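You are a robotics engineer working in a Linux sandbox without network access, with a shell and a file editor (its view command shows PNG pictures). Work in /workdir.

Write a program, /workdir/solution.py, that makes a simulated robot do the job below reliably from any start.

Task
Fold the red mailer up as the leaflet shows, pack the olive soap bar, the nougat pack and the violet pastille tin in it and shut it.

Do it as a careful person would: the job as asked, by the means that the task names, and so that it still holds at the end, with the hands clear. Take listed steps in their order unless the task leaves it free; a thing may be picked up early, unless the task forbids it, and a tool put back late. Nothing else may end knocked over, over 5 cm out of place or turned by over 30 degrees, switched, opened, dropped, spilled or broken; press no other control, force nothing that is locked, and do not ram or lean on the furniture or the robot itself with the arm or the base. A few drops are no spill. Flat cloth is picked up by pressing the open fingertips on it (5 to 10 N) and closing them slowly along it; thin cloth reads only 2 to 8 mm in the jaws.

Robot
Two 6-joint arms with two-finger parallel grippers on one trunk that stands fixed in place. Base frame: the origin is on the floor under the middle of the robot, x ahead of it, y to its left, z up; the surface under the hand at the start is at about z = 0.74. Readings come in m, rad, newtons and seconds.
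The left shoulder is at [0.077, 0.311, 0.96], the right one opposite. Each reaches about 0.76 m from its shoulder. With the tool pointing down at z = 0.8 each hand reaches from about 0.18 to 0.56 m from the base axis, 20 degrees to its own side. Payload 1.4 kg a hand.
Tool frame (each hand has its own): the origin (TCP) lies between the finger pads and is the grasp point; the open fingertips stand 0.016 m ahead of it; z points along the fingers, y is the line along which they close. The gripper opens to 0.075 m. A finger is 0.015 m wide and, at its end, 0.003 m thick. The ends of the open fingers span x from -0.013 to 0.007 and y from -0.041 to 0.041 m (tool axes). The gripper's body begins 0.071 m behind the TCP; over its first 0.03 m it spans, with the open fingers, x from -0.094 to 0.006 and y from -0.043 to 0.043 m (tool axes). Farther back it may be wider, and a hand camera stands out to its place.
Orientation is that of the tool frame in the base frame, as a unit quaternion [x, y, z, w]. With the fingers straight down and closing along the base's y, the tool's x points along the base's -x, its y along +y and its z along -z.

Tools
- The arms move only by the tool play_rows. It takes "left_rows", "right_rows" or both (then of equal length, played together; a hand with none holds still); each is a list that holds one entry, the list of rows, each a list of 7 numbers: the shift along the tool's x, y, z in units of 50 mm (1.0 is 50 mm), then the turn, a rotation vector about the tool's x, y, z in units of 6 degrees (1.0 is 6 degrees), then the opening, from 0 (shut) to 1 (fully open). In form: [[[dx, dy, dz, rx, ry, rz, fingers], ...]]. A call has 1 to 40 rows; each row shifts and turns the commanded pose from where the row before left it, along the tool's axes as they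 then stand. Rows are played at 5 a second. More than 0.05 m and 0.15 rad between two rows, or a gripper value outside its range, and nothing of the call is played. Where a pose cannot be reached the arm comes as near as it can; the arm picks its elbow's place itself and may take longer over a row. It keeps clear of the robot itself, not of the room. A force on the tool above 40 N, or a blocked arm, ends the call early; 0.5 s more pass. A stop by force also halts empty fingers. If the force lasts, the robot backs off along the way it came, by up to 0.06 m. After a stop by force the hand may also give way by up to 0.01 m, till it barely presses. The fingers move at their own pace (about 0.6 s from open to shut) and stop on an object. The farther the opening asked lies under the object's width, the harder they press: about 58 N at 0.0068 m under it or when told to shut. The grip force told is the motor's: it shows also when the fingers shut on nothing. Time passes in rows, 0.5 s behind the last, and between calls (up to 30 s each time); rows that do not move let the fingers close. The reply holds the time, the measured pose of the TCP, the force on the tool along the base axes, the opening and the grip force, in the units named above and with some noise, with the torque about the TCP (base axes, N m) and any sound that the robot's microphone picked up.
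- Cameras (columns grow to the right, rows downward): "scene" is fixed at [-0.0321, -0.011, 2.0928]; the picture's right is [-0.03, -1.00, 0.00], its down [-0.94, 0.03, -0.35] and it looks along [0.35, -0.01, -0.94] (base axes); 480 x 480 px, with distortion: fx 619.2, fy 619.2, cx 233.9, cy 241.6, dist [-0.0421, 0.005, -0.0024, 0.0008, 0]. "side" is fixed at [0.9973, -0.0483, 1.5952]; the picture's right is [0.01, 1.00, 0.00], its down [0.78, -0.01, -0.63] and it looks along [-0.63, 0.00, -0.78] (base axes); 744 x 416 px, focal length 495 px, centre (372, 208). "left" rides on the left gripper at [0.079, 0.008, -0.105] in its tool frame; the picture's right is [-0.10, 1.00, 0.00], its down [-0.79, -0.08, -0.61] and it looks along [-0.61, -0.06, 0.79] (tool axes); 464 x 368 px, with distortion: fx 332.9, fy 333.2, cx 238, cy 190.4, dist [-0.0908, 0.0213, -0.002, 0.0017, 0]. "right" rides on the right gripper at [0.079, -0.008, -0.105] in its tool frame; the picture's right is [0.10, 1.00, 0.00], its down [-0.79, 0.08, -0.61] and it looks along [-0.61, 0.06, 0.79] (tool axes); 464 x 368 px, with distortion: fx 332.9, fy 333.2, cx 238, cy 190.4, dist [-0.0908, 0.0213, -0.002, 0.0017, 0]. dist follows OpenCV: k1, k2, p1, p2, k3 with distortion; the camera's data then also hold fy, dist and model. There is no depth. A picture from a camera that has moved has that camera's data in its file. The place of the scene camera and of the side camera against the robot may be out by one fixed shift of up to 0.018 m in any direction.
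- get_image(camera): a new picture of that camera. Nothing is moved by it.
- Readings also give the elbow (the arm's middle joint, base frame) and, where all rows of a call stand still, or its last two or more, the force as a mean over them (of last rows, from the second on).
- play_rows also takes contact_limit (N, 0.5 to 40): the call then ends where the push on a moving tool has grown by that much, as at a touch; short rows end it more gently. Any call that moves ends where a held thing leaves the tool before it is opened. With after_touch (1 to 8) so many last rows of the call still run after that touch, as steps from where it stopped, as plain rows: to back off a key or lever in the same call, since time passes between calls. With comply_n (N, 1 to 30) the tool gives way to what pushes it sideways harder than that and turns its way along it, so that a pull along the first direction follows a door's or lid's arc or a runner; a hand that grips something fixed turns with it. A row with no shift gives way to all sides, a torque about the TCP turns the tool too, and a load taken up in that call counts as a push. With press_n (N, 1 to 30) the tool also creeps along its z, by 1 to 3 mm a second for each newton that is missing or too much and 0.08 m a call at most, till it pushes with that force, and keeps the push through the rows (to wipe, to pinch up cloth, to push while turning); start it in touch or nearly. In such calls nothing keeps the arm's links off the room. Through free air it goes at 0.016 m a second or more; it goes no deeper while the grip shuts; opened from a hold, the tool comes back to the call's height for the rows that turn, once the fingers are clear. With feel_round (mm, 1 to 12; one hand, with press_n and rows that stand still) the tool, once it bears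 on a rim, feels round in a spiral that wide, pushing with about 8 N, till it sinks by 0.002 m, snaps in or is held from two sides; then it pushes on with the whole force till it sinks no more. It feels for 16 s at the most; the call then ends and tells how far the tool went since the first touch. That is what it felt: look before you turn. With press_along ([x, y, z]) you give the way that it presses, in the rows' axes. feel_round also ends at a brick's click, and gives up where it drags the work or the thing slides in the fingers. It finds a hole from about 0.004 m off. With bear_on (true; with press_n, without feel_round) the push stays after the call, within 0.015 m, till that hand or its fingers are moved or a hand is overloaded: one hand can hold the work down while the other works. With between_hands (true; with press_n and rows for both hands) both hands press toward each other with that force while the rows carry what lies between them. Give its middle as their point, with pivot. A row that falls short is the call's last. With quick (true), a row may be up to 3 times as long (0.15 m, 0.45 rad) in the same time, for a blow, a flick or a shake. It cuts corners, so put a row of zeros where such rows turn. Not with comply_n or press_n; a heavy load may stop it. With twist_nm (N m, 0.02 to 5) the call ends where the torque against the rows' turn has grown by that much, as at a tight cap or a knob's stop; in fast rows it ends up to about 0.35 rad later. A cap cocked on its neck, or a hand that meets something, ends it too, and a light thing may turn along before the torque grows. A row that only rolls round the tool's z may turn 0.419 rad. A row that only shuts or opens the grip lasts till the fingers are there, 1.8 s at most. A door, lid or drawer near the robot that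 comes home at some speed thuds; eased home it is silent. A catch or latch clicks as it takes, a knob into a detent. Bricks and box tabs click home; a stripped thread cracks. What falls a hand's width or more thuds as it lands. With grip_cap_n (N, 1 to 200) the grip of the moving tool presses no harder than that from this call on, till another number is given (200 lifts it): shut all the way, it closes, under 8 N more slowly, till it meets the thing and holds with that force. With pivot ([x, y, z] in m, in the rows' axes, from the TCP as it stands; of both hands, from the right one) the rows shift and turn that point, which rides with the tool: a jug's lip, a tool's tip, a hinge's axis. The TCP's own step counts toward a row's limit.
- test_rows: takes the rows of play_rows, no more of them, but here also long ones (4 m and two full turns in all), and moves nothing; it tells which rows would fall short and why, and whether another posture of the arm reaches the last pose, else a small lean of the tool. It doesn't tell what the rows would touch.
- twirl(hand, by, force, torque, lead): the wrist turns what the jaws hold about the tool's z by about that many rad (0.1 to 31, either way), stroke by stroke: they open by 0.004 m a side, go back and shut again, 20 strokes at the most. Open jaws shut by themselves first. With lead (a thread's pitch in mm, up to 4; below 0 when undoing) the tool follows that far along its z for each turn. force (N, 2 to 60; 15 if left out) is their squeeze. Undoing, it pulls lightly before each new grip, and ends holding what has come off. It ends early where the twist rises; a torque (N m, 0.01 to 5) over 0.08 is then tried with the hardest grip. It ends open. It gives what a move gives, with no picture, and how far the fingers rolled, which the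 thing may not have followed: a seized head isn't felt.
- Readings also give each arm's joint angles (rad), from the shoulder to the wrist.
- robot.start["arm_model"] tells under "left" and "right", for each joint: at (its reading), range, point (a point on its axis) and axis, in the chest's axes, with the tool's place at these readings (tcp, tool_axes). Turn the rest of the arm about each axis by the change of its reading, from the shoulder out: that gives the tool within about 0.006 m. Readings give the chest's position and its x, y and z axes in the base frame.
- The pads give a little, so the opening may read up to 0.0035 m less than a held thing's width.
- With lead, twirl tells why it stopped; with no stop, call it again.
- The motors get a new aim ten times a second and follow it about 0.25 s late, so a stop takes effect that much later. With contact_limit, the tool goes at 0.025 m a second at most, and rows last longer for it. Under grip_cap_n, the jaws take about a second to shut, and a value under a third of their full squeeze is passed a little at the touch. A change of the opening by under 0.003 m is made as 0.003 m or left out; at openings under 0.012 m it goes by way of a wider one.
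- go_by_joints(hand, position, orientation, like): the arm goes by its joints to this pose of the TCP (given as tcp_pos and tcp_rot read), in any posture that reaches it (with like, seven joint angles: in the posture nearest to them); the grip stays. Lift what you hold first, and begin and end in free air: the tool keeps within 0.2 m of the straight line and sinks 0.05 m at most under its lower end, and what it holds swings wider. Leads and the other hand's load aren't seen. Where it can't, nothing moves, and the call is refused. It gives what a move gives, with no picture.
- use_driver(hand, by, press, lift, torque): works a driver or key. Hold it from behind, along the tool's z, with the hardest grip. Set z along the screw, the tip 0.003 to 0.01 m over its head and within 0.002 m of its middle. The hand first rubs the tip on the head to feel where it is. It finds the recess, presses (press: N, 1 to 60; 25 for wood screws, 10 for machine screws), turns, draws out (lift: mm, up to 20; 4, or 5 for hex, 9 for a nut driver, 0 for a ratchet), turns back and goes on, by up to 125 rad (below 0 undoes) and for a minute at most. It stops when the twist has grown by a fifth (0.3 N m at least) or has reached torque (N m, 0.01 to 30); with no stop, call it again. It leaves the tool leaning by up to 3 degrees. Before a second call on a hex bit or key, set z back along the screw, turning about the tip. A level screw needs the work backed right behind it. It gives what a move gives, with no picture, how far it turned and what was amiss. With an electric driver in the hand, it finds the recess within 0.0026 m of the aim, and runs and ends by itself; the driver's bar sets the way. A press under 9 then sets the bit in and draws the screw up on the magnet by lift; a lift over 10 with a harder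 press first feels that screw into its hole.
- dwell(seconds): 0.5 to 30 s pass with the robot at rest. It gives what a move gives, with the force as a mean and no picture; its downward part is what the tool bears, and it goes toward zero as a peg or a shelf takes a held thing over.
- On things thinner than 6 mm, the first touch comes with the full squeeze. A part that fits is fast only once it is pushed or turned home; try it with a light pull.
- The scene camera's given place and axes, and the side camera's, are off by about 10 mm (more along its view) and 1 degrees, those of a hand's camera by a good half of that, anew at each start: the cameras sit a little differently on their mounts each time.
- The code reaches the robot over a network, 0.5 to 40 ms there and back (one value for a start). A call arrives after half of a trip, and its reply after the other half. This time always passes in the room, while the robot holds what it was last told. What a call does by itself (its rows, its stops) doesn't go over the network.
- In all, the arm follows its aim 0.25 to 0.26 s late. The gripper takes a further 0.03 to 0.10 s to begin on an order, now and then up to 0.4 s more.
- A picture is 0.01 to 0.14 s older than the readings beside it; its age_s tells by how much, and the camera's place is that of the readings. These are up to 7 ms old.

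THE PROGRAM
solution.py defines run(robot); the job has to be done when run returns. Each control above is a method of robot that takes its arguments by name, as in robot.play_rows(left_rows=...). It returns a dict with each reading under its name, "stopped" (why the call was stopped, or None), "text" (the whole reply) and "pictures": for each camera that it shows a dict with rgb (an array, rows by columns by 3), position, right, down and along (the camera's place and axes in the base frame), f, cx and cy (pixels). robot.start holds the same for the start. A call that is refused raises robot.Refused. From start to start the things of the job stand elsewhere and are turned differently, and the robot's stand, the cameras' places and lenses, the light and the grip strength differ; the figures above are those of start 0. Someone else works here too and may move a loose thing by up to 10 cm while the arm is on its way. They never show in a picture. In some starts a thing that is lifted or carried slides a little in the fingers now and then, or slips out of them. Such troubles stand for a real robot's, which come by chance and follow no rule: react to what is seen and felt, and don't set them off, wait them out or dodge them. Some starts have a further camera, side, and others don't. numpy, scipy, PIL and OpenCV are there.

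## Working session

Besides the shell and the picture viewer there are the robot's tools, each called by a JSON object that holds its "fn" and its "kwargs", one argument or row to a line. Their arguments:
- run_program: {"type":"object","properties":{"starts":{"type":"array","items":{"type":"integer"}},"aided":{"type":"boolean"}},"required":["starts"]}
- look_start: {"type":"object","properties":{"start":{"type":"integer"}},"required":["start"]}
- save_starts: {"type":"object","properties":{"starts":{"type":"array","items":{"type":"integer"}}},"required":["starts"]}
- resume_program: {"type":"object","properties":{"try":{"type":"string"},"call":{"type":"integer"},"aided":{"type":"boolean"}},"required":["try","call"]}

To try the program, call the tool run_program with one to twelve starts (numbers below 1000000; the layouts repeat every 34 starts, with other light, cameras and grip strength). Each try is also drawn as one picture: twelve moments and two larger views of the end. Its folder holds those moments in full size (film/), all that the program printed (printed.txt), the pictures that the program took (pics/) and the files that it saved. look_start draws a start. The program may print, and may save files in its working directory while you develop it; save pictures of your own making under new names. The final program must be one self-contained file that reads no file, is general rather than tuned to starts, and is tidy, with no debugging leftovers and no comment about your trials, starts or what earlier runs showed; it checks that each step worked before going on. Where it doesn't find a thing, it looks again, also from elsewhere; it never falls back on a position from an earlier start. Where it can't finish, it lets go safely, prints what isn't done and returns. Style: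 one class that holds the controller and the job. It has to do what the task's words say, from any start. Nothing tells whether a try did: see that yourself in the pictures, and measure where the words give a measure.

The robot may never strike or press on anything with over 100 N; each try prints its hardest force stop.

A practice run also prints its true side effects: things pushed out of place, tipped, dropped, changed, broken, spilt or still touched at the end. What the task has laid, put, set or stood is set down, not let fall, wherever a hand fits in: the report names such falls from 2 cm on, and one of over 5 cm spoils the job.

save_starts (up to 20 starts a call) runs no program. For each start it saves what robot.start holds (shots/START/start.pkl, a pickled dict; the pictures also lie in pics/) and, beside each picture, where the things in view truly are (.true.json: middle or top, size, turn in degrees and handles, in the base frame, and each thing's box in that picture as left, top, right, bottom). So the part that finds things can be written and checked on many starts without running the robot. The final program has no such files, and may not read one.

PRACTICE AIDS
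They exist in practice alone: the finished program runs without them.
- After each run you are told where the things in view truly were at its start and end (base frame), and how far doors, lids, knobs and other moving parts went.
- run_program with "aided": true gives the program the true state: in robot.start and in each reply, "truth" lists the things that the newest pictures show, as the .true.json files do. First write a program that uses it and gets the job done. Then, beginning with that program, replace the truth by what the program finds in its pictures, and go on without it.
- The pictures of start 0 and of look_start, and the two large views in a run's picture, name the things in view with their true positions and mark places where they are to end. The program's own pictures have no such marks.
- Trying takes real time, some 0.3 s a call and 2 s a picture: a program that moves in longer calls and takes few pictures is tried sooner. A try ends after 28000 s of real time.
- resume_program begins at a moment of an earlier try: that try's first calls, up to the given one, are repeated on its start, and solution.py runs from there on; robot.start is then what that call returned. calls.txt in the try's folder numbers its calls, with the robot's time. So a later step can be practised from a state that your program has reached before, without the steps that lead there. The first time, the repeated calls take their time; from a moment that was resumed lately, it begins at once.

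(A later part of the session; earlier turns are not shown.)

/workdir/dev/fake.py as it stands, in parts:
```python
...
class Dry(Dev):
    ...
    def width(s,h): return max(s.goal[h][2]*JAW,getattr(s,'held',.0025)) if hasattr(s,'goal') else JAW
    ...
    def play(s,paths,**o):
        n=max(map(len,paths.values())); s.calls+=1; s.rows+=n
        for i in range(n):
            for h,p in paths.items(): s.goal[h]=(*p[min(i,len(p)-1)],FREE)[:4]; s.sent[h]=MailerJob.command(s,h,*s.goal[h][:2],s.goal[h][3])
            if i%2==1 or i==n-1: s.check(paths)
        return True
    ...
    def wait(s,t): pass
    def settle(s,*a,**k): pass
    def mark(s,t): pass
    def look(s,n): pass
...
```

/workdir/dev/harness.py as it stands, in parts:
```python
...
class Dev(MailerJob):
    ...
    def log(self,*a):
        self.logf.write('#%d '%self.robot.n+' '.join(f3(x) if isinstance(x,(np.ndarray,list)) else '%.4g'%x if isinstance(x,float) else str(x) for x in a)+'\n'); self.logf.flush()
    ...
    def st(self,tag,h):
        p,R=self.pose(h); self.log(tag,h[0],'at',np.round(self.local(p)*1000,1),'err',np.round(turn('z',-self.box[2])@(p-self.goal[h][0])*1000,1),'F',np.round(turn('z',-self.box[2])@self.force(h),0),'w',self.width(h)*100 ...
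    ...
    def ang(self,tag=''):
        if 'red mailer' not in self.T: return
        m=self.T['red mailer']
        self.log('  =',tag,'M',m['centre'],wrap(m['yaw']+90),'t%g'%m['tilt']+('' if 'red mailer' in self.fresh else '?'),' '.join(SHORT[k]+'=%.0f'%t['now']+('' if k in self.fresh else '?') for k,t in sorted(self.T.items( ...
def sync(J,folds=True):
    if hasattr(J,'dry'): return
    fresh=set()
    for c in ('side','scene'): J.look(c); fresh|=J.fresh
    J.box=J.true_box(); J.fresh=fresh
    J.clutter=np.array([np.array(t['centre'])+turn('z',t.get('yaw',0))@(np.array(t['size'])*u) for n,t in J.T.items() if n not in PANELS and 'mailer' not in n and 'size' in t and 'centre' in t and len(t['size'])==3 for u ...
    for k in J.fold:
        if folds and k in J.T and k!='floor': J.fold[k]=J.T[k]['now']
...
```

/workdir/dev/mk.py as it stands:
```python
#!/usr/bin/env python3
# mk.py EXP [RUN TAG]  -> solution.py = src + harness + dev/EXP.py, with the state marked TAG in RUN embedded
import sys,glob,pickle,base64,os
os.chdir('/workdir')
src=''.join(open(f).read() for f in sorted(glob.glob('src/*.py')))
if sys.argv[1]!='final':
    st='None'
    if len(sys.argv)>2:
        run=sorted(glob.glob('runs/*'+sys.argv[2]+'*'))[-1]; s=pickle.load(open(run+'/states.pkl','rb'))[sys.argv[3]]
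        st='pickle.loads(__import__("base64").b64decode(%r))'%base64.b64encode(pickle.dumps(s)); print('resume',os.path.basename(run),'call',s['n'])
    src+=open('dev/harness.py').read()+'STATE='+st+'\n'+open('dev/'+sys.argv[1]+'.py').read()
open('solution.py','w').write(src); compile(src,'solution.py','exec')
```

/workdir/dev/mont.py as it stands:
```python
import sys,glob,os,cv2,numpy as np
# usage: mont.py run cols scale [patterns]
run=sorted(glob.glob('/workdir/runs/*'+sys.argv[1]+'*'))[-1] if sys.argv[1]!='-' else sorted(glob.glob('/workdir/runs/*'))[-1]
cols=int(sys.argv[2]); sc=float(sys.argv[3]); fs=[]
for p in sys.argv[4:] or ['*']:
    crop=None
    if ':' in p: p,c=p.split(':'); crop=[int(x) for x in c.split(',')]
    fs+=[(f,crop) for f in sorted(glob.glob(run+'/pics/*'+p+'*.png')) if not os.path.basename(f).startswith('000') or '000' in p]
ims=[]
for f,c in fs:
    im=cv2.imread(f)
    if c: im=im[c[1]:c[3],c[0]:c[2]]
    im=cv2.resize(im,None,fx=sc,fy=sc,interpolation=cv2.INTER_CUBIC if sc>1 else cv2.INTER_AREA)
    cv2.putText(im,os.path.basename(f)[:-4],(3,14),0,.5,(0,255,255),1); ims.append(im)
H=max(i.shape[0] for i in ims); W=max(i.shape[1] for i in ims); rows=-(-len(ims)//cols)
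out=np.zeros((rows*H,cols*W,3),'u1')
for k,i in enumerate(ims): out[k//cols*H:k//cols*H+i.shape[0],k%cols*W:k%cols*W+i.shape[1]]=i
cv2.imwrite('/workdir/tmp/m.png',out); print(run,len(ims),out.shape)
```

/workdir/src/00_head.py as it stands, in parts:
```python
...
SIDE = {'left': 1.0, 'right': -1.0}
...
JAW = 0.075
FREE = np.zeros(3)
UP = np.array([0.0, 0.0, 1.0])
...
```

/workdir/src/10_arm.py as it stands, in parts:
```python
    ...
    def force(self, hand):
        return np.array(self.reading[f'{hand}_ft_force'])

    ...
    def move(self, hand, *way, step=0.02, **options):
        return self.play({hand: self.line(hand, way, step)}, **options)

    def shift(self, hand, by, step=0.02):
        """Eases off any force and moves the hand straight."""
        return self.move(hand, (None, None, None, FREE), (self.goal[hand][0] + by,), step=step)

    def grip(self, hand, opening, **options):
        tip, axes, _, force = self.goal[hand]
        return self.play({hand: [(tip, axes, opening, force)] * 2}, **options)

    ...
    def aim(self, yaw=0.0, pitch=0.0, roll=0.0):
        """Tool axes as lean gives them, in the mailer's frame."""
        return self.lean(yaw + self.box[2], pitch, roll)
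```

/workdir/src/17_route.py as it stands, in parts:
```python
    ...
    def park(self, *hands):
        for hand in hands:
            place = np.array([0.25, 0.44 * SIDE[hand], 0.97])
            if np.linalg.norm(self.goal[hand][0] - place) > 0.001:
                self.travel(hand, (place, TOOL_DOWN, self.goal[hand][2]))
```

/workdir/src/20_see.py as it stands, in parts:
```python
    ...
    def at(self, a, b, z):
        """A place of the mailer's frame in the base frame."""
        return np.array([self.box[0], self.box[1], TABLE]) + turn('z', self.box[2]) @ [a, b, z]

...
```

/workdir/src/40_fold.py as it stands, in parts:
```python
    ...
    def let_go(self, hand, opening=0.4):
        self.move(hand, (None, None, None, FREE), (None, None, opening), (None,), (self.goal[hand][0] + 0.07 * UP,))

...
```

```bash
cd /workdir; dev/lg
```

```text
== runs/054_start6
#417 press l at [-5.7 89.8 65.5] err [-5.7 -.2 -3.5] F [-0 -1 20] w 0
#419 = M [.4 -.036 .741] 11 t0 
#422 = pressed M [.4 -.036 .741] 11 t0 back=88? front=89? LBE=90? LFE=90? LI=108? LO=90? LT=70? RBE=90? RFE=90? RI=87? RO=90? RT=93?
#422 MARK pressed
#428 = held M [.404 -.01 .742] -1 t0 back=88 front=90 LBE=90? LFE=90 LI=108 LO=90? LT=70 RBE=90 RFE=90? RI=87 RO=90 RT=93
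#429 at l at [89.4 118.5 120.2] err [1 -.5 -.7] F [-2 1 0] w 0
#430 W30 l at [47.9 124.7 124.9] err [5.3 1.4 1.7] F [3 1 -1] w 0
#431 = M [.404 -.01 .742] -1 t0 back=91 LW=9 lid=4
#432 W90 l at [39.8 97.1 129.4] err [22.8 11.1 4.9] F [8 4 -2] w 0
#433 = M [.404 -.01 .742] -1 t1 LW=19 lid=8
#434 W152 l at [58.4 71 126] err [25 23 2.3] F [2 9 3] w 0
#435 = M [.408 -.013 .742] -4 t0 LW=47
#438 -.006261 [-4.62 2.564 .2281]
#439 = M [.408 -.013 .742] -4 t0 flap=-2 lid=12
#443 = wing M [.402 -.008 .742] 0 t0 back=91 flap=-2? front=89 LBE=90? LFE=90 LI=107 LO=90? LT=70 LW=24 RBE=90? RFE=90? RI=87 RO=90 RT=92
#448 = LW M [.402 -.008 .741] -1 t0 back=91? front=89? LBE=90? LFE=90? LI=107? LO=90? LT=70? LW=24? RBE=90? RFE=90? RI=87? RO=90? RT=92?
#448 MARK LW
#453 at r at [78.6 -119.8 122.3] err [-1.2 -.5 -1] F [3 -1 -0] w 0
#454 W30 r at [40.7 -125.9 121.8] err [6.2 -2.6 -.2] F [8 -2 -1] w 0
#455 = M [.403 -.008 .742] -1 t0 RW=13
#456 W90 r at [12.5 -89.1 118.3] err [3.5 -3.1 -2.9] F [3 -1 -2] w 0
#457 = M [.403 -.008 .742] -1 t1 lid=2 RW=83
#458 W152 r at [20.5 -49.6 115.8] err [-4.8 -1.6 -5.9] F [3 0 -3] w 0
#459 = M [.403 -.008 .741] -1 t0 lid=-2 RW=135
#460 .002937 [.822 .419 .0242]
#461 = M [.403 -.008 .741] -1 t0 RW=136
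#465 = wing M [.403 -.008 .742] -1 t0 back=89 front=89 LBE=90 LFE=90 LI=105 LO=90 LT=70 LW=24 RBE=90? RFE=90? RI=87? RO=90? RT=92 RW=81
#470 = RW M [.403 -.008 .741] -1 t0 back=89? front=89? LBE=89? LFE=89? LI=85? LO=88? LT=68? LW=24? RBE=90? RFE=90? RI=87? RO=90? RT=92? RW=81?
#470 MARK RW
#472 at l at [57.7 16.4 180.8] err [-.9 1.4 -.3] F [-3 2 0] w 37.5
#473 = M [.403 -.008 .741] -1 t0 
#474 pinch l at [56.8 15.3 179.4] err [-1.9 .3 -1.7] F [-1 -0 1] w 2
#476 F20 l at [59.1 18.1 176.7] err [4.5 3.1 -3.7] F [2 -3 9] w 2
#477 = M [.404 -.009 .745] 0 t4 flap=23 lid=2
#478 F45 l at [51.1 16.8 173.5] err [1.1 1.8 -4.3] F [-0 -2 8] w 2
#479 = M [.403 -.008 .744] 0 t3 flap=48
#480 F78 l at [45.2 15.8 170.6] err [-1.4 .8 -1.3] F [-1 -0 8] w 2
#481 = M [.403 -.008 .743] -1 t1 flap=78
#485 out l at [-2.7 61 224] err [-1.6 .9 -4.6] F [2 -3 -0] w 22
#486 = flap M [.405 -.01 .741] 0 t0 back=89 flap=45 front=89 LBE=89 LFE=89 LI=84 LO=88 LT=68 LW=24 RBE=90? RFE=90? RI=87? RO=90? RT=92? RW=81
#489 = F M [.405 -.01 .741] 0 t0 back=89? flap=45? front=89? LBE=89? LFE=89? LI=84? LO=88? LT=68? LW=24? RBE=90? RFE=90? RI=87? RO=90? RT=92? RW=81?
#489 MARK F
```

```bash
cd /workdir
python3 - <<'E'
import pickle,numpy as np
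for run,side in (('048','right'),('049','right'),('053','left'),('054','left')):
    V=pickle.load(open(f'runs/{run}_start6/views.pkl','rb')); last=None
    for v in V:
        T=v['T']; k=[f'{side} {n}' for n in ('outer','top','inner')]
        if all(n in T for n in k):
            x=tuple(round(T[n]['now'],1) for n in k)
            if x!=last and x[1]>40: print(run,v['n'],x,round(sum(x),1),[n in v['fresh'] for n in k],round(v['poses'][side][2]*1000,1))
            last=x
print(T['left inner'],T['left top'])
E
head -20 runs/049_start6/log.txt; cat dev/x18.py | tail -22; grep -n -B3 -A12 "heard" runs/049_start6/texts.txt | cut -c1-300 | grep -i -n "click" | head
```

```text
048 242 (89.0, 91.7, 68.6) 249.3 [True, True, True] 31.0
048 245 (89.8, 83.9, 81.7) 255.4 [True, True, True] 21.3
048 247 (89.3, 83.5, 82.8) 255.6 [True, True, True] 20.8
048 249 (89.3, 76.3, 94.1) 259.7 [True, True, True] 17.3
048 251 (90.3, 69.4, 110.6) 270.3 [True, True, True] 9.5
048 254 (90.0, 69.5, 110.6) 270.1 [True, True, True] 8.8
048 257 (90.0, 69.4, 110.6) 270.0 [True, True, True] 8.8
048 260 (90.0, 69.7, 110.4) 270.1 [True, True, True] 8.8
048 263 (89.9, 73.2, 107.0) 270.1 [True, True, True] 8.8
048 266 (89.8, 73.6, 106.6) 270.0 [True, True, True] 8.5
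048 268 (89.7, 74.2, 104.9) 268.8 [True, True, True] 67.8
049 276 (90.3, 81.7, 98.1) 270.1 [True, True, True] 0.0
049 279 (90.4, 89.5, 90.9) 270.8 [True, True, True] 0.0
049 282 (90.4, 93.8, 86.6) 270.8 [True, True, True] 0.0
049 284 (89.6, 92.6, 86.7) 268.9 [True, True, True] 0.0
049 330 (89.6, 92.6, 86.8) 269.0 [False, False, True] 30.5
053 312 (89.1, 98.0, 63.0) 250.1 [True, True, True] 43.5
053 314 (90.4, 68.6, 109.9) 268.9 [True, True, True] 19.0
053 316 (90.0, 69.0, 111.1) 270.1 [True, True, True] 8.8
053 320 (90.0, 68.9, 111.2) 270.1 [True, True, True] 8.5
053 322 (90.0, 68.7, 111.3) 270.0 [True, True, True] 8.5
053 324 (90.0, 68.6, 111.4) 270.0 [True, True, True] 8.5
053 328 (89.8, 69.6, 108.8) 268.2 [True, True, True] 60.5
053 332 (89.8, 69.6, 108.7) 268.1 [False, False, False] 60.5
053 340 (89.8, 69.5, 108.6) 267.9 [True, True, True] 45.2
053 347 (89.8, 69.5, 108.5) 267.8 [False, False, False] 45.5
053 361 (89.8, 69.6, 108.4) 267.8 [True, True, True] 45.2
053 403 (89.8, 69.6, 108.3) 267.7 [True, False, True] 37.0
054 410 (89.8, 69.6, 108.3) 267.7 [False, False, False] 37.0
054 419 (89.8, 69.8, 107.9) 267.5 [True, True, True] 0.0
054 427 (89.8, 69.7, 107.9) 267.4 [False, True, True] 0.0
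054 431 (89.8, 69.7, 107.6) 267.1 [True, True, True] 0.0
054 433 (89.8, 69.7, 107.5) 267.0 [True, True, True] 0.0
054 435 (89.8, 69.7, 107.3) 266.8 [True, True, True] 0.0
054 443 (89.7, 69.7, 106.7) 266.1 [False, True, True] 0.0
054 455 (89.7, 69.7, 106.4) 265.8 [True, True, True] 2.5
054 457 (89.7, 69.8, 106.2) 265.7 [True, True, True] 2.5
054 459 (89.7, 69.9, 105.9) 265.5 [True, True, True] 2.5
054 461 (89.6, 69.9, 105.9) 265.4 [True, True, True] 2.5
054 465 (89.6, 70.2, 105.0) 264.8 [True, True, True] 2.5
054 469 (87.7, 67.5, 84.7) 239.9 [False, False, False] 30.5
054 477 (87.7, 67.5, 84.6) 239.8 [True, True, True] 2.0
054 479 (87.7, 67.5, 84.5) 239.7 [True, True, True] 2.0
054 486 (87.7, 67.6, 84.5) 239.8 [True, True, True] 22.0
{'name': 'red mailer left inner wall', 'centre': [0.405, 0.064, 0.781], 'handles': [[0.405, 0.053, 0.76]], 'moves': 'turns', 'axis': [1.0, -0.01, 0.0], 'pivot': [0.405, 0.08, 0.807], 'now': 84.5, 'shut_open': [90.0, 0.0]} {'name': 'red mailer left wall top', 'centre': [0.405, 0.083, 0.806], 'moves': 'turns', 'axis': [1.0, -0.01, 0.0], 'pivot': [0.405, 0.086, 0.804], 'now': 67.6, 'shut_open': [90.0, 0.0]}
#274    SOUND heard: click, click
#275 press8 r at [1.5 -89.2 69.9] err [1.5 0.8 1.9] F [-1 -1 10] w 0
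#276   =  M [0.398 -0.002 0.741] 1 t0 back=88 RI=98 RT=82
#278 press16 r at [-0.2 -90 67.3] err [-0.2 0 -0.7] F [-1 0 20] w 0
#279   =  M [0.398 -0.002 0.741] 1 t0 RI=91 RT=90
#281 press24 r at [-3.8 -93.5 61.7] err [-3.8 -3.5 -6.3] F [-1 -0 27] w 0
#282   =  M [0.398 -0.002 0.741] 1 t0 RI=87 RT=94
#284   =  M [0.398 -0.002 0.741] 1 t0 
#287   = R M [0.398 -0.002 0.741] 1 t0 back=88? front=89? LBE=84? LFE=85? RBE=90? RFE=90? RI=87? RO=90? RT=93?
#287 MARK R
#299 under l at [0.7 191.2 33.4] err [-0.6 -11.9 5.8] F [-0 -0 4] w 38.5
#303   = lifted M [0.399 -0.042 0.742] 1 t0 back=88 front=89 LBE=84? LFE=85 RBE=90 RFE=90 RI=87 RO=90 RT=93
#305 up2 l at [2.4 98.9 106.1] err [2.4 0.8 0.9] F [-3 2 0] w 0
#306   =  M [0.399 -0.042 0.742] 1 t0 
#306 MARK up2
#309 shut l at [1.9 94.3 23.4] err [1.9 7.3 -0.6] F [-1 2 -0] w 2.7
#310   = shut M [0.399 -0.042 0.741] 1 t0 back=88 front=89 LBE=93 LFE=93 RBE=90? RFE=90 RI=87 RO=90 RT=93
#311 lift7 l at [5.4 95.2 27.3] err [5.4 8.2 3.3] F [-4 7 -9] w 2.7
#312   =  M [0.4 -0.043 0.743] 0 t1 
#315    STOP  [('left', "row 6: the arm would meet the robot's body; short by 0.026 m and 0.07 rad")]
    K=[(35,0,s*.2,0,33,-s*52),(60,0,s*.197,0,33,-s*42),(90,0,s*.197,0,33,-s*20)]
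    first=J.shove(p,K[0])[0]; J.travel(h,first,.04*first[1][:,2])
    J.play({h:J.shove(p,*K)}); J.fold[p]=90; J.st('up2',h); see(J,'','side'); J.mark('up2')
    R=[(0,.034,0,20,2),(30,.034,.5,20,3.5),(60,.034,.76,18,3),(90,.036,.68,14,3),(120,.04,.6,6,3),(150,.044,.45,0,2)]
    if not J.play({h:J.roll_over(h,*R)}): J.play({h:J.roll_over(h,*R[-2:])})
    J.fold.update({f'{h} top':90,f'{h} inner':90})
    J.move(h,(J.at(0,s*.087,.024),J.aim(0,33,0),.3,FREE)); J.grip(h,0.,grip_cap_n=12); J.st('shut',h); see(J,'shut','side')
    for f in (7,10,13,16):
        J.move(h,(None,None,None,f*UP)); J.st('lift%d'%f,h); see(J,'','side')
        if J.width(h)<.012: break
    J.move(h,(J.at(0,s*.09,.026),None,None,FREE)); J.grip(h,0.,grip_cap_n=30)
    J.move(h,(None,None,None,-24*UP)); J.wait(1); J.st('pull',h); see(J,'','side'); J.grip(h,0.,grip_cap_n=200)
    J.let_go(h,.9); see(J,'free','side')
def press(J,h):
    s=SIDE[h]; R=J.aim(0,28,0)
    J.travel(h,(J.at(0,s*.09,.08),R,0.),-.02*UP); J.settle(h); J.move(h,(J.at(0,s*.09,.068),),step=.005)
    for f in (8,16,24):
        J.move(h,(None,None,None,-f*UP)); J.wait(1); J.st('press%d'%f,h); see(J,'','side')
    J.shift(h,.05*UP); see(J,'','side')
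def experiment(J):
    J.max_stops=3; J.fold.update({'right top':90,'right inner':90}); J.let_go('right',.9); J.let_go('left'); J.park('left'); press(J,'right'); J.park('right'); sync(J); J.ang('R'); J.mark('R')
    J.hold('right',-.02,(.395,-.05,0),pitch=36,force=14); lift_side(J,'left'); roll(J,'left'); J.let_go('right'); J.park('right'); press(J,'left'); J.park('left'); sync(J); J.ang('L'); J.mark('sides')
21:171:heard: click, click
```

```bash
cd /workdir; python3 dev/mont.py 054 3 2.5 '418_side:270,110,520,330' '419_side:270,110,520,330' '43[135]_side:270,110,520,330'  '45[57]_side:270,110,520,330' '488_side:270,110,520,330'; head -24 runs/053_start6/log.txt
```

```text
#311 pitched l at [23.3 87.6 16.9] err [-4.7 4 -9.8] F [0 -3 -0] w 43.5
#312   =  M [0.412 -0.045 0.741] 1 t0 LI=63
#313 shut l at [27.4 90.3 20.5] err [-0.6 0.4 -1.5] F [-4 6 4] w 19
#314   = shut M [0.415 -0.046 0.742] -1 t1 back=88 front=89 LBE=91 LFE=91 LI=110 LO=90 LT=69 RBE=90 RFE=90? RI=87 RO=90 RT=93
#315 rho0 l at [30.2 88.4 22.9] err [2.2 -1.6 -1.6] F [1 -5 2] w 8.8
#316   =  M [0.415 -0.046 0.743] -1 t1 
#317 light l at [29.8 89.4 22.5] err [1.8 -0.6 -2] F [-0 -2 2] w 8.5
#318   =  M [0.415 -0.046 0.743] -1 t1 
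#319 palm8 l at [26.2 86.8 17.8] err [-1.8 -3.2 1.8] F [-0 -4 15] w 8.5
#320   =  M [0.415 -0.046 0.743] -1 t1 
#321 palm16 l at [20.1 86.8 12.5] err [-7.9 -3.2 -3.5] F [2 -5 23] w 8.5
#322   =  M [0.415 -0.046 0.743] -1 t2 
#323 palm24 l at [15.2 85.4 4.4] err [-12.8 -4.6 -11.6] F [3 -10 30] w 8.5
#324   =  M [0.415 -0.046 0.743] -1 t2 LI=111
#325    STOP stopped in row 2 (left hand): the arm was blocked; the commanded pose is now the measured one []
#328   = free M [0.415 -0.045 0.741] 0 t0 back=88 front=90 LBE=90 LFE=90 LI=109 LO=90 LT=70 RBE=90? RFE=90? RI=87 RO=90 RT=93
#333   = L M [0.414 -0.045 0.741] 0 t0 back=88? front=90? LBE=90? LFE=90? LI=109? LO=90? LT=70? RBE=90? RFE=90? RI=87? RO=90? RT=93?
#333 MARK sides
#339 probe l at [-10.7 22.6 6.2] err [1.3 2.6 -5.8] F [5 -5 1] w 45.2
#340   = p M [0.411 -0.033 0.742] 10 t0 back=88 front=89 LBE=90 LFE=90 LI=109 LO=90 LT=70 RBE=90 RFE=90? RI=87 RO=90 RT=93
#341 probe l at [-19.2 22.1 6] err [0.8 2.1 -6] F [3 -3 0] w 45.5
#342   = p M [0.403 -0.034 0.741] 10 t0 back=88 front=89 LBE=90 LFE=90 LI=109 LO=90 LT=70 RBE=90 RFE=90? RI=87 RO=90 RT=93
#343 probe l at [-25.8 22.4 6] err [0.2 2.4 -6] F [5 -5 1] w 45.2
#344   = p M [0.397 -0.035 0.742] 9 t0 back=88 front=89 LBE=90 LFE=90 LI=109 LO=90 LT=70 RBE=90 RFE=90? RI=87 RO=90 RT=93Traceback (most recent call last):
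  File "/workdir/dev/mont.py", line 15, in <module>
    H=max(i.shape[0] for i in ims); W=max(i.shape[1] for i in ims); rows=-(-len(ims)//cols)
ValueError: max() iterable argument is empty
```

View /workdir/tmp/m.png

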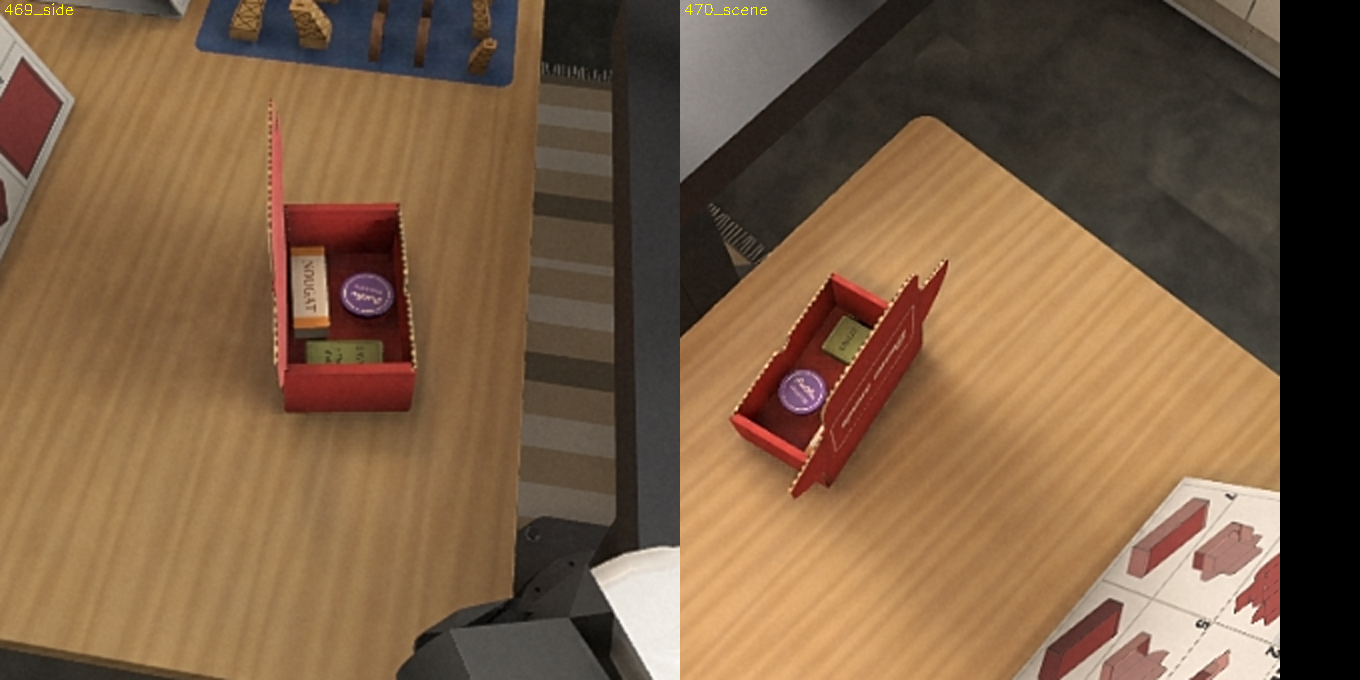

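```bash
cd /workdir; cat > dev/x22.py <<'E'
def tl(J,h,tag):
    J.look('side'); T=[J.T[f'{h} {n}']['now'] for n in ('outer','top','inner')]; J.st(tag,h); J.log('     ',np.round(T,1),sum(T),'t',J.T['red mailer']['tilt'],[int(f'{h} {n}' in J.fresh) for n in ('outer','top','inner')])
def wall_pose(J,h,rho,l,F=FREE,w=None,A=.01):
    """rho>0: leaning outward"""
    s=SIDE[h]; r=np.radians(rho); R=J.aim(0,33,-s*rho); Y=s*R[:,1]
    w=w or .0097*np.cos(r)+l*abs(np.sin(r))
    outer=J.at(A,s*(.0948+(l*np.sin(-r) if rho<0 else 0)),.0645-l)
    return outer-w/2*Y,R,0.,F
def close(J,h):
    J.move(h,(*wall_pose(J,h,-14,.034,w=.04)[:2],.58),step=.008); tl(J,h,'pitched')
    J.play({h:[wall_pose(J,h,-14,.036,w=.03)]*3},grip_cap_n=45); tl(J,h,'shut')
    J.move(h,wall_pose(J,h,0,.038),step=.003); tl(J,h,'rho0')
    J.grip(h,0.,grip_cap_n=30); J.move(h,wall_pose(J,h,0,.038,-16*UP)); tl(J,h,'load')
    for rho,l,f in ((0,.04,22),(3,.042,23),(6,.044,24),(10,.046,25),(15,.046,26)):
        J.move(h,wall_pose(J,h,rho,l,-f*UP),step=.002); tl(J,h,'rho%d'%rho)
    J.move(h,wall_pose(J,h,0,.05)); J.grip(h,.6,grip_cap_n=200); J.let_go(h,.8); tl(J,h,'free')
def press(J,h,b):
    s=SIDE[h]; R=J.aim(0,33,0)
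    J.move(h,(J.at(0,b,.082),R,0.)); J.settle(h); J.move(h,(J.at(0,b,.069),),(None,None,None,-16*UP),step=.005); J.wait(.5); tl(J,h,'press')
    J.shift(h,.05*UP); tl(J,h,'off')
def experiment(J):
    J.max_stops=3; close(J,'left'); sync(J); press(J,'left',.0885); J.let_go('right'); J.park('right','left'); sync(J); J.ang('L'); J.mark('sides')
E
python3 dev/mk.py x22 052 r150
```

```text
resume 052_start6 call 310
```

{"fn": "resume_program", "kwargs": {
  "try": "052_start6",
  "call": 310,
  "aided": true
}}

```text
start 6: the program ran to its end; ended at 607 s after 42 calls; force stops 0; side effects: none; picture: runs/055_start6/film.png
truly, at the start (base frame, m): red mailer middle [0.417, -0.08, 0.741], turned -90.0 degrees; olive soap bar middle [0.566, 0.16, 0.748], turned -23.0 degrees; red mailer inside top [0.421, -0.08, 0.743], turned -90.0 degrees; nougat pack middle [0.536, -0.344, 0.748], turned -64.0 degrees; violet pastille tin middle [0.382, 0.238, 0.748], turned -32.0 degrees; red mailer right front ear middle [0.333, -0.194, 0.741], turned to -0.0 degrees (shut 90.0, open 0.0); red mailer front wall middle [0.332, -0.08, 0.741], turned to 0.0 degrees (shut 90.0, open 0.0); red mailer left front ear middle [0.333, 0.034, 0.741], turned to -0.0 degrees (shut 90.0, open 0.0); red mailer right outer wall middle [0.417, -0.205, 0.741], turned to -0.0 degrees (shut 90.0, open 0.0); red mailer right wall top middle [0.417, -0.24, 0.741], turned to 0.0 degrees (shut 90.0, open 0.0); red mailer left wall top middle [0.417, 0.08, 0.741], turned to 0.0 degrees (shut 90.0, open 0.0); red mailer left inner wall middle [0.417, 0.114, 0.741], turned to 0.0 degrees (shut 90.0, open 0.0); red mailer left outer wall middle [0.417, 0.045, 0.741], turned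 to -0.0 degrees (shut 90.0, open 0.0); red mailer right inner wall middle [0.417, -0.274, 0.741], turned to 0.0 degrees (shut 90.0, open 0.0); red mailer right back ear middle [0.501, -0.194, 0.741], turned to 0.0 degrees (shut 90.0, open 0.0); red mailer back wall middle [0.503, -0.08, 0.741], turned to -0.0 degrees (shut 90.0, open 0.0)
truly, at the end (base frame, m): red mailer middle [0.414, -0.043, 0.741], turned -89.0 degrees; olive soap bar middle [0.546, 0.179, 0.748], turned -11.0 degrees; red mailer inside top [0.418, -0.043, 0.743], turned -89.0 degrees; nougat pack middle [0.536, -0.344, 0.748], turned -64.0 degrees; violet pastille tin middle [0.382, 0.249, 0.749], turned -37.0 degrees; small tower leg middle [0.299, -0.414, 0.766], turned -90.0 degrees; small tower leg middle [0.305, -0.483, 0.766], turned 90.0 degrees; tower arch middle [0.368, -0.435, 0.762], turned -90.0 degrees; small tower leg middle [0.299, -0.546, 0.766], turned 0.0 degrees; tower arch middle [0.368, -0.52, 0.762], turned -90.0 degrees; tower arch middle [0.42, -0.435, 0.762], turned -90.0 degrees; small tower leg middle [0.299, -0.603, 0.766], turned -90.0 degrees; tower arch middle [0.42, -0.52, 0.762], turned -90.0 degrees; large tower leg middle [0.497, -0.431, 0.773], turned 180.0 degrees; large tower leg middle [0.487, -0.517, 0.773], turned -90.0 degrees; narrow tower shaft middle [0.34, -0.66, 0.761], turned -90.0 degrees
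truly, parts that move: red mailer right front ear turns from 90 (shut) to 0 (open) degrees: -0 at the start, -0 to -0 on the way, -0 at the end; red mailer front wall turns from 90 (shut) to 0 (open) degrees: 0 at the start, 0 to 89.7 on the way, 89.7 at the end; red mailer left front ear turns from 90 (shut) to 0 (open) degrees: -0 at the start, -0 to 90 on the way, 89.5 at the end; red mailer right outer wall turns from 90 (shut) to 0 (open) degrees: -0 at the start, -0 to 89.6 on the way, 89.6 at the end; red mailer right wall top turns from 90 (shut) to 0 (open) degrees: 0 at the start, 0 to 92.6 on the way, 92.6 at the end; red mailer left wall top turns from 90 (shut) to 0 (open) degrees: 0 at the start, 0 to 98.2 on the way, 93.2 at the end; red mailer left inner wall turns from 90 (shut) to 0 (open) degrees: 0 at the start, 0 to 119.3 on the way, 86.1 at the end; red mailer left outer wall turns from 90 (shut) to 0 (open) degrees: -0 at the start, -0 to 90.4 on the way, 89.6 at the end
```

```bash
cd /workdir; dev/lg
```

```text
== runs/055_start6
#312 pitched l at [7.5 89.6 21.4] err [-2.5 6 -4.3] F [-2 -0 0] w 43.5
#312 [89.1 98.1 62.8] 250 t 0 [1 1 1]
#314 shut l at [10.9 91.1 24.7] err [.9 2.1 -.2] F [4 -0 -1] w 16.5
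#314 [90.4 71.4 108.6] 270.4 t 0 [1 1 1]
#316 rho0 l at [12.6 90.1 24.5] err [2.6 .1 -2] F [0 -2 -0] w 8.5
#316 [90.4 60.3 119.3] 270 t 0 [1 1 1]
#319 load l at [4.1 89.5 16.5] err [-5.9 -.5 -10] F [3 -4 15] w 8.5
#319 [90.4 60.3 119.3] 270 t 0 [1 1 1]
#321 rho0 l at [1.4 88.1 13.6] err [-8.6 -1.9 -10.9] F [2 -6 23] w 8.5
#321 [90.4 60.5 119.1] 270 t 0 [1 1 1]
#323 rho3 l at [.8 88.1 10.7] err [-9.2 -.7 -12.2] F [2 -6 24] w 9
#323 [90.3 60.9 118.8] 270 t 0 [1 1 1]
#325 rho6 l at [-.4 88 8] err [-10.4 .3 -13.2] F [1 -9 25] w 10.3
#325 [90.2 62.1 117.2] 269.5 t 0 [1 1 1]
#326 STOP stopped in row 1 (left hand): the arm was blocked; the commanded pose is now the measured one []
#328 rho10 l at [12.2 88.4 22.2] err [.5 .4 -.3] F [-0 -0 6] w 11
#328 [89.9 66.4 111.9] 268.2 t 1 [1 1 1]
#329 STOP [('left', "row 7: the arm would meet the robot's body; short by .028 m and .087 rad")]
#331 rho15 l at [-.3 86.4 6.2] err [0 0 0] F [0 -6 32] w 15
#331 [89.6 64.3 109.4] 263.3 t 0 [1 1 1]
#335 free l at [12.8 77.7 87.5] err [2.8 -12.3 3] F [-0 -0 -2] w 60
#335 [89.8 73.1 106] 268.9 t 0 [1 1 1]
#343 SOUND heard: click, click
#345 press l at [-5.9 84.4 61] err [-5.9 -4.1 -8] F [1 -1 16] w 0
#345 [89.6 94.3 86.1] 270 t 0 [1 1 1]
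#347 off l at [-1.4 86.8 115.8] err [-1.4 -1.7 -3.2] F [0 0 -2] w 0
#347 [89.6 93.2 86.1] 268.9 t 0 [1 1 1]
#352 = L M [.414 -.043 .741] 1 t0 back=89? front=90? LBE=90? LFE=90? LI=86? LO=90? LT=93? RBE=90? RFE=90? RI=87? RO=90? RT=93?
#352 MARK sides
```

```bash
cd /workdir; python3 - <<'E'
s=open('dev/x22.py').read()
a=s.index("    J.move(h,wall_pose(J,h,0,.038),step"); b=s.index("def press")
s=s[:a]+'''    J.move(h,wall_pose(J,h,-2,.038),step=.003); tl(J,h,'rho0')
    for cap,l in ((8,.038),(8,.046),(5,.046),(5,.05),(3,.05),(2,.054),(1,.054)):
        J.play({h:[wall_pose(J,h,-2,l,-.7*cap*UP)]*4},grip_cap_n=cap); tl(J,h,'cap%d'%cap); J.log(J.reading[h+'_grip_force'])
    J.grip(h,.6,grip_cap_n=200); J.let_go(h,.8); tl(J,h,'free')
'''+s[b:]
open('dev/x22.py','w').write(s)
E
python3 dev/mk.py x22 052 r150
```

```text
resume 052_start6 call 310
```

{"fn": "resume_program", "kwargs": {
  "try": "052_start6",
  "call": 310,
  "aided": true
}}

```text
start 6: the program ran to its end; ended at 602 s after 40 calls; force stops 0; side effects: none; picture: runs/056_start6/film.png
truly, at the start (base frame, m): red mailer middle [0.417, -0.08, 0.741], turned -90.0 degrees; olive soap bar middle [0.566, 0.16, 0.748], turned -23.0 degrees; red mailer inside top [0.421, -0.08, 0.743], turned -90.0 degrees; nougat pack middle [0.536, -0.344, 0.748], turned -64.0 degrees; violet pastille tin middle [0.382, 0.238, 0.748], turned -32.0 degrees; red mailer right front ear middle [0.333, -0.194, 0.741], turned to -0.0 degrees (shut 90.0, open 0.0); red mailer front wall middle [0.332, -0.08, 0.741], turned to 0.0 degrees (shut 90.0, open 0.0); red mailer left front ear middle [0.333, 0.034, 0.741], turned to -0.0 degrees (shut 90.0, open 0.0); red mailer right outer wall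 middle [0.417, -0.205, 0.741], turned to -0.0 degrees (shut 90.0, open 0.0); red mailer right wall top middle [0.417, -0.24, 0.741], turned to 0.0 degrees (shut 90.0, open 0.0); red mailer left wall top middle [0.417, 0.08, 0.741], turned to 0.0 degrees (shut 90.0, open 0.0); red mailer left inner wall middle [0.417, 0.114, 0.741], turned to 0.0 degrees (shut 90.0, open 0.0); red mailer left outer wall middle [0.417, 0.045, 0.741], turned to -0.0 degrees (shut 90.0, open 0.0); red mailer right inner wall middle [0.417, -0.274, 0.741], turned to 0.0 degrees (shut 90.0, open 0.0); red mailer right back ear middle [0.501, -0.194, 0.741], turned to 0.0 degrees (shut 90.0, open 0.0); red mailer back wall middle [0.503, -0.08, 0.741], turned to -0.0 degrees (shut 90.0, open 0.0)
truly, at the end (base frame, m): red mailer middle [0.413, -0.045, 0.741], turned -90.0 degrees; olive soap bar middle [0.546, 0.179, 0.748], turned -11.0 degrees; red mailer inside top [0.417, -0.045, 0.743], turned -90.0 degrees; nougat pack middle [0.536, -0.344, 0.748], turned -64.0 degrees; violet pastille tin middle [0.382, 0.249, 0.749], turned -37.0 degrees; small tower leg middle [0.299, -0.414, 0.766], turned -90.0 degrees; small tower leg middle [0.305, -0.483, 0.766], turned 90.0 degrees; tower arch middle [0.368, -0.435, 0.762], turned -90.0 degrees; small tower leg middle [0.299, -0.546, 0.766], turned 0.0 degrees; tower arch middle [0.368, -0.52, 0.762], turned -90.0 degrees; tower arch middle [0.42, -0.435, 0.762], turned -90.0 degrees; small tower leg middle [0.299, -0.603, 0.766], turned -90.0 degrees; tower arch middle [0.42, -0.52, 0.762], turned -90.0 degrees; large tower leg middle [0.497, -0.431, 0.773], turned 180.0 degrees; large tower leg middle [0.487, -0.517, 0.773], turned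 -90.0 degrees; narrow tower shaft middle [0.34, -0.66, 0.761], turned -90.0 degrees
truly, parts that move: red mailer right front ear turns from 90 (shut) to 0 (open) degrees: -0 at the start, -0 to -0 on the way, -0 at the end; red mailer front wall turns from 90 (shut) to 0 (open) degrees: 0 at the start, 0 to 89.4 on the way, 89.4 at the end; red mailer left front ear turns from 90 (shut) to 0 (open) degrees: -0 at the start, -0 to 90 on the way, 86 at the end; red mailer right outer wall turns from 90 (shut) to 0 (open) degrees: -0 at the start, -0 to 89.6 on the way, 89.6 at the end; red mailer right wall top turns from 90 (shut) to 0 (open) degrees: 0 at the start, 0 to 92.6 on the way, 92.6 at the end; red mailer left wall top turns from 90 (shut) to 0 (open) degrees: 0 at the start, 0 to 98.2 on the way, 49.9 at the end; red mailer left inner wall turns from 90 (shut) to 0 (open) degrees: 0 at the start, 0 to 118.6 on the way, 69.7 at the end; red mailer left outer wall turns from 90 (shut) to 0 (open) degrees: -0 at the start, -0 to 90.4 on the way, 50.9 at the end
```

```bash
cd /workdir; dev/lg
```

```text
== runs/056_start6
#312 pitched l at [8.3 90.1 21.6] err [-1.7 6.5 -4] F [-2 0 1] w 43.5
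#312 [89.1 98.1 62.8] 250 t 0 [1 1 1]
#314 shut l at [11.4 91.6 23.7] err [1.4 2.6 -1.2] F [-1 4 0] w 16.8
#314 [90.4 75 105.2] 270.6 t 0 [1 1 1]
#316 rho0 l at [12.6 90.2 24.6] err [2.6 -.5 -1.7] F [3 -5 -2] w 8.5
#316 [90.3 61.3 118.3] 269.9 t 0 [1 1 1]
#318 cap8 l at [10.5 89.4 22.4] err [.5 -1.2 -3.9] F [2 -2 6] w 8.5
#318 [90.4 61 118.6] 270 t 0 [1 1 1]
#318 40.8
#320 cap8 l at [10 88.8 21.4] err [0 -1.9 3.1] F [-1 -0 9] w 8.5
#320 [90.4 61 118.6] 270 t 0 [1 1 1]
#320 40.7
#322 cap5 l at [10.6 89.3 22.3] err [.6 -1.5 4] F [-2 2 7] w 8.5
#322 [90.4 61.1 118.6] 270.1 t 0 [1 1 1]
#322 40.6
#324 cap5 l at [10.5 89.4 21.6] err [.5 -1.4 7.3] F [-2 3 10] w 8.5
#324 [90.4 61.1 118.6] 270.1 t 0 [1 1 1]
#324 40.7
#326 cap3 l at [11 90.1 21.6] err [1 -.7 7.3] F [-4 3 9] w 8.5
#326 [90.4 61.1 118.5] 270 t 0 [1 1 1]
#326 40.6
#328 cap2 l at [11.5 89.9 21.8] err [1.5 -1 11.5] F [-4 4 11] w 8.5
#328 [90.4 61.3 118.3] 270 t 0 [1 1 1]
#328 40.8
#330 cap1 l at [10.8 89.9 21.7] err [.8 -1 11.4] F [-5 5 9] w 8.5
#330 [90.4 61.4 118.3] 270.1 t 0 [1 1 1]
#330 41.1
#333 free l at [9.8 91.2 78] err [-.2 .3 -2.3] F [1 -1 -2] w 60.5
#333 [51.8 50.5 66.5] 168.8 t 0 [1 1 1]
#343 press l at [-6 88.2 62] err [-6 -.3 -7] F [1 -2 18] w 0
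#343 [51 50 69.7] 170.7 t 0 [1 1 1]
#345 off l at [1.7 89.7 117.6] err [1.7 1.2 -1.4] F [-1 1 -2] w 0
#345 [51 49.9 69.7] 170.6 t 0 [1 1 1]
#350 = L M [.413 -.045 .741] 0 t0 back=88? front=89? LBE=85? LFE=86? LI=70? LO=51? LT=50? RBE=90? RFE=90? RI=87? RO=90? RT=93?
#350 MARK sides
```

```bash
cd /workdir
python3 - <<'E'
s=open('dev/x22.py').read()
a=s.index("    J.move(h,wall_pose(J,h,-2,.038),step"); b=s.index("def press")
s=s[:a]+'''    for lo,rho,more,cap in ((0,0,.004,45),(0,-7,.004,45),(0,-14,.004,45),(0,-3,.004,10),(0,-7,.007,20),(-7,-7,.004,45)):
        J.move(h,wall_pose(J,h,-14,.038),wall_pose(J,h,lo,.038),step=.003,grip_cap_n=45); tl(J,h,'lifted')
        if rho!=lo: J.move(h,wall_pose(J,h,rho,.038),step=.003); tl(J,h,'rho%d'%rho)
        J.grip(h,(J.width(h)+more)/JAW); tl(J,h,'ajar')
        J.grip(h,0.,grip_cap_n=cap); tl(J,h,'chewed%d'%cap)
        if cap<45: J.grip(h,(J.width(h)+.004)/JAW); J.grip(h,0.,grip_cap_n=45)
    J.grip(h,.6,grip_cap_n=200); J.let_go(h,.8); tl(J,h,'free')
'''+s[b:]
s=s.replace("J.st(tag,h); J.log('     ',","J.log(tag,'w',J.width(h)*1000,")
open('dev/x22.py','w').write(s)
E
python3 dev/mk.py x22 052 r150
```

```text
resume 052_start6 call 310
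```

{"fn": "resume_program", "kwargs": {
  "try": "052_start6",
  "call": 310,
  "aided": true
}}

```text
start 6: the program ran to its end; ended at 624 s after 70 calls; force stops 0; side effects: none; picture: runs/057_start6/film.png
truly, at the start (base frame, m): red mailer middle [0.417, -0.08, 0.741], turned -90.0 degrees; olive soap bar middle [0.566, 0.16, 0.748], turned -23.0 degrees; red mailer inside top [0.421, -0.08, 0.743], turned -90.0 degrees; nougat pack middle [0.536, -0.344, 0.748], turned -64.0 degrees; violet pastille tin middle [0.382, 0.238, 0.748], turned -32.0 degrees; red mailer right front ear middle [0.333, -0.194, 0.741], turned to -0.0 degrees (shut 90.0, open 0.0); red mailer front wall middle [0.332, -0.08, 0.741], turned to 0.0 degrees (shut 90.0, open 0.0); red mailer left front ear middle [0.333, 0.034, 0.741], turned to -0.0 degrees (shut 90.0, open 0.0); red mailer right outer wall middle [0.417, -0.205, 0.741], turned to -0.0 degrees (shut 90.0, open 0.0); red mailer right wall top middle [0.417, -0.24, 0.741], turned to 0.0 degrees (shut 90.0, open 0.0); red mailer left wall top middle [0.417, 0.08, 0.741], turned to 0.0 degrees (shut 90.0, open 0.0); red mailer left inner wall middle [0.417, 0.114, 0.741], turned to 0.0 degrees (shut 90.0, open 0.0); red mailer left outer wall middle [0.417, 0.045, 0.741], turned to -0.0 degrees (shut 90.0, open 0.0); red mailer right inner wall middle [0.417, -0.274, 0.741], turned to 0.0 degrees (shut 90.0, open 0.0); red mailer right back ear middle [0.501, -0.194, 0.741], turned to 0.0 degrees (shut 90.0, open 0.0); red mailer back wall middle [0.503, -0.08, 0.741], turned to -0.0 degrees (shut 90.0, open 0.0)
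truly, at the end (base frame, m): red mailer middle [0.414, -0.045, 0.741], turned -89.0 degrees; olive soap bar middle [0.546, 0.179, 0.748], turned -11.0 degrees; red mailer inside top [0.418, -0.045, 0.743], turned -89.0 degrees; nougat pack middle [0.536, -0.344, 0.748], turned -64.0 degrees; violet pastille tin middle [0.382, 0.249, 0.749], turned -37.0 degrees; small tower leg middle [0.299, -0.414, 0.766], turned -90.0 degrees; small tower leg middle [0.305, -0.483, 0.766], turned 90.0 degrees; tower arch middle [0.368, -0.435, 0.762], turned -90.0 degrees; small tower leg middle [0.299, -0.546, 0.766], turned 0.0 degrees; tower arch middle [0.368, -0.52, 0.762], turned -90.0 degrees; tower arch middle [0.42, -0.435, 0.762], turned -90.0 degrees; small tower leg middle [0.299, -0.603, 0.766], turned -90.0 degrees; tower arch middle [0.42, -0.52, 0.762], turned -90.0 degrees; large tower leg middle [0.497, -0.431, 0.773], turned 180.0 degrees; narrow tower shaft middle [0.34, -0.66, 0.761], turned -90.0 degrees; large tower leg middle [0.487, -0.517, 0.773], turned -90.0 degrees
truly, parts that move: red mailer right front ear turns from 90 (shut) to 0 (open) degrees: -0 at the start, -0 to -0 on the way, -0 at the end; red mailer front wall turns from 90 (shut) to 0 (open) degrees: 0 at the start, 0 to 89.5 on the way, 89.5 at the end; red mailer left front ear turns from 90 (shut) to 0 (open) degrees: -0 at the start, -0 to 90 on the way, 89.5 at the end; red mailer right outer wall turns from 90 (shut) to 0 (open) degrees: -0 at the start, -0 to 89.6 on the way, 89.6 at the end; red mailer right wall top turns from 90 (shut) to 0 (open) degrees: 0 at the start, 0 to 92.6 on the way, 92.6 at the end; red mailer left wall top turns from 90 (shut) to 0 (open) degrees: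 0 at the start, 0 to 98.2 on the way, 93.4 at the end; red mailer left inner wall turns from 90 (shut) to 0 (open) degrees: 0 at the start, 0 to 119.7 on the way, 85.9 at the end; red mailer left outer wall turns from 90 (shut) to 0 (open) degrees: -0 at the start, -0 to 90.4 on the way, 89.6 at the end
```

```bash
cd /workdir; dev/lg | sed 's/\[1 1 1\]//'
```

```text
== runs/057_start6
#312 pitched w 43.5 [89.1 98.1 62.8] 250 t 0 
#314 shut w 16.8 [90.4 75 105.2] 270.6 t 0 
#316 lifted w 8.5 [90.4 59.9 119.7] 270 t 0 
#318 ajar w 12.5 [89.8 69.5 107.4] 266.7 t 0 
#320 chewed45 w 8.5 [90 70.4 109.7] 270.1 t 0 
#322 lifted w 8.5 [90 70.4 109.7] 270.1 t 0 
#324 rho-7 w 9.2 [90.4 73.4 106.8] 270.6 t 1 
#326 ajar w 13.2 [89.8 73.6 105.5] 268.9 t 0 
#328 chewed45 w 9.7 [90.4 72.8 107.3] 270.5 t 0 
#330 lifted w 8.5 [90.1 67.8 112.2] 270.1 t 0 
#332 rho-14 w 11 [90.4 76.4 103.9] 270.7 t 3 
#334 ajar w 14 [90.4 75.1 105.2] 270.7 t 0 
#336 chewed45 w 13.8 [90.4 74.8 105.4] 270.6 t 0 
#338 lifted w 8.3 [90.4 60.3 119.3] 270 t 0 
#340 rho-3 w 8.5 [90.4 61.8 117.9] 270.1 t 0 
#342 ajar w 12.7 [90 69.3 106.3] 265.6 t 0 
#344 chewed10 w 9.2 [90.3 69.6 110.5] 270.4 t 0 
#347 SOUND heard: click, click
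#348 lifted w 8.8 [89.8 73.9 106.3] 270 t 0 
#350 rho-7 w 9.2 [90.4 75.5 104.8] 270.7 t 0 
#352 ajar w 16.3 [89.7 75.5 103.7] 268.9 t 0 
#354 chewed20 w 10.5 [90.4 75.7 104.5] 270.6 t 0 
#358 lifted w 9.5 [90.4 74.6 105.6] 270.6 t 1 
#360 ajar w 13.5 [89.7 74.7 104.5] 268.9 t 0 
#362 chewed45 w 9.7 [90.4 74.4 105.8] 270.6 t 0 
#365 free w 59.5 [89.8 74.4 104.7] 268.9 t 0 
#373 press w 0 [89.6 94.5 85.9] 270 t 0 
#375 off w 0 [89.6 93.4 85.9] 268.9 t 0 
#380 = L M [.414 -.045 .741] 1 t0 back=89? front=90? LBE=90? LFE=90? LI=86? LO=90? LT=93? RBE=90? RFE=90? RI=87? RO=90? RT=93?
#380 MARK sides
```

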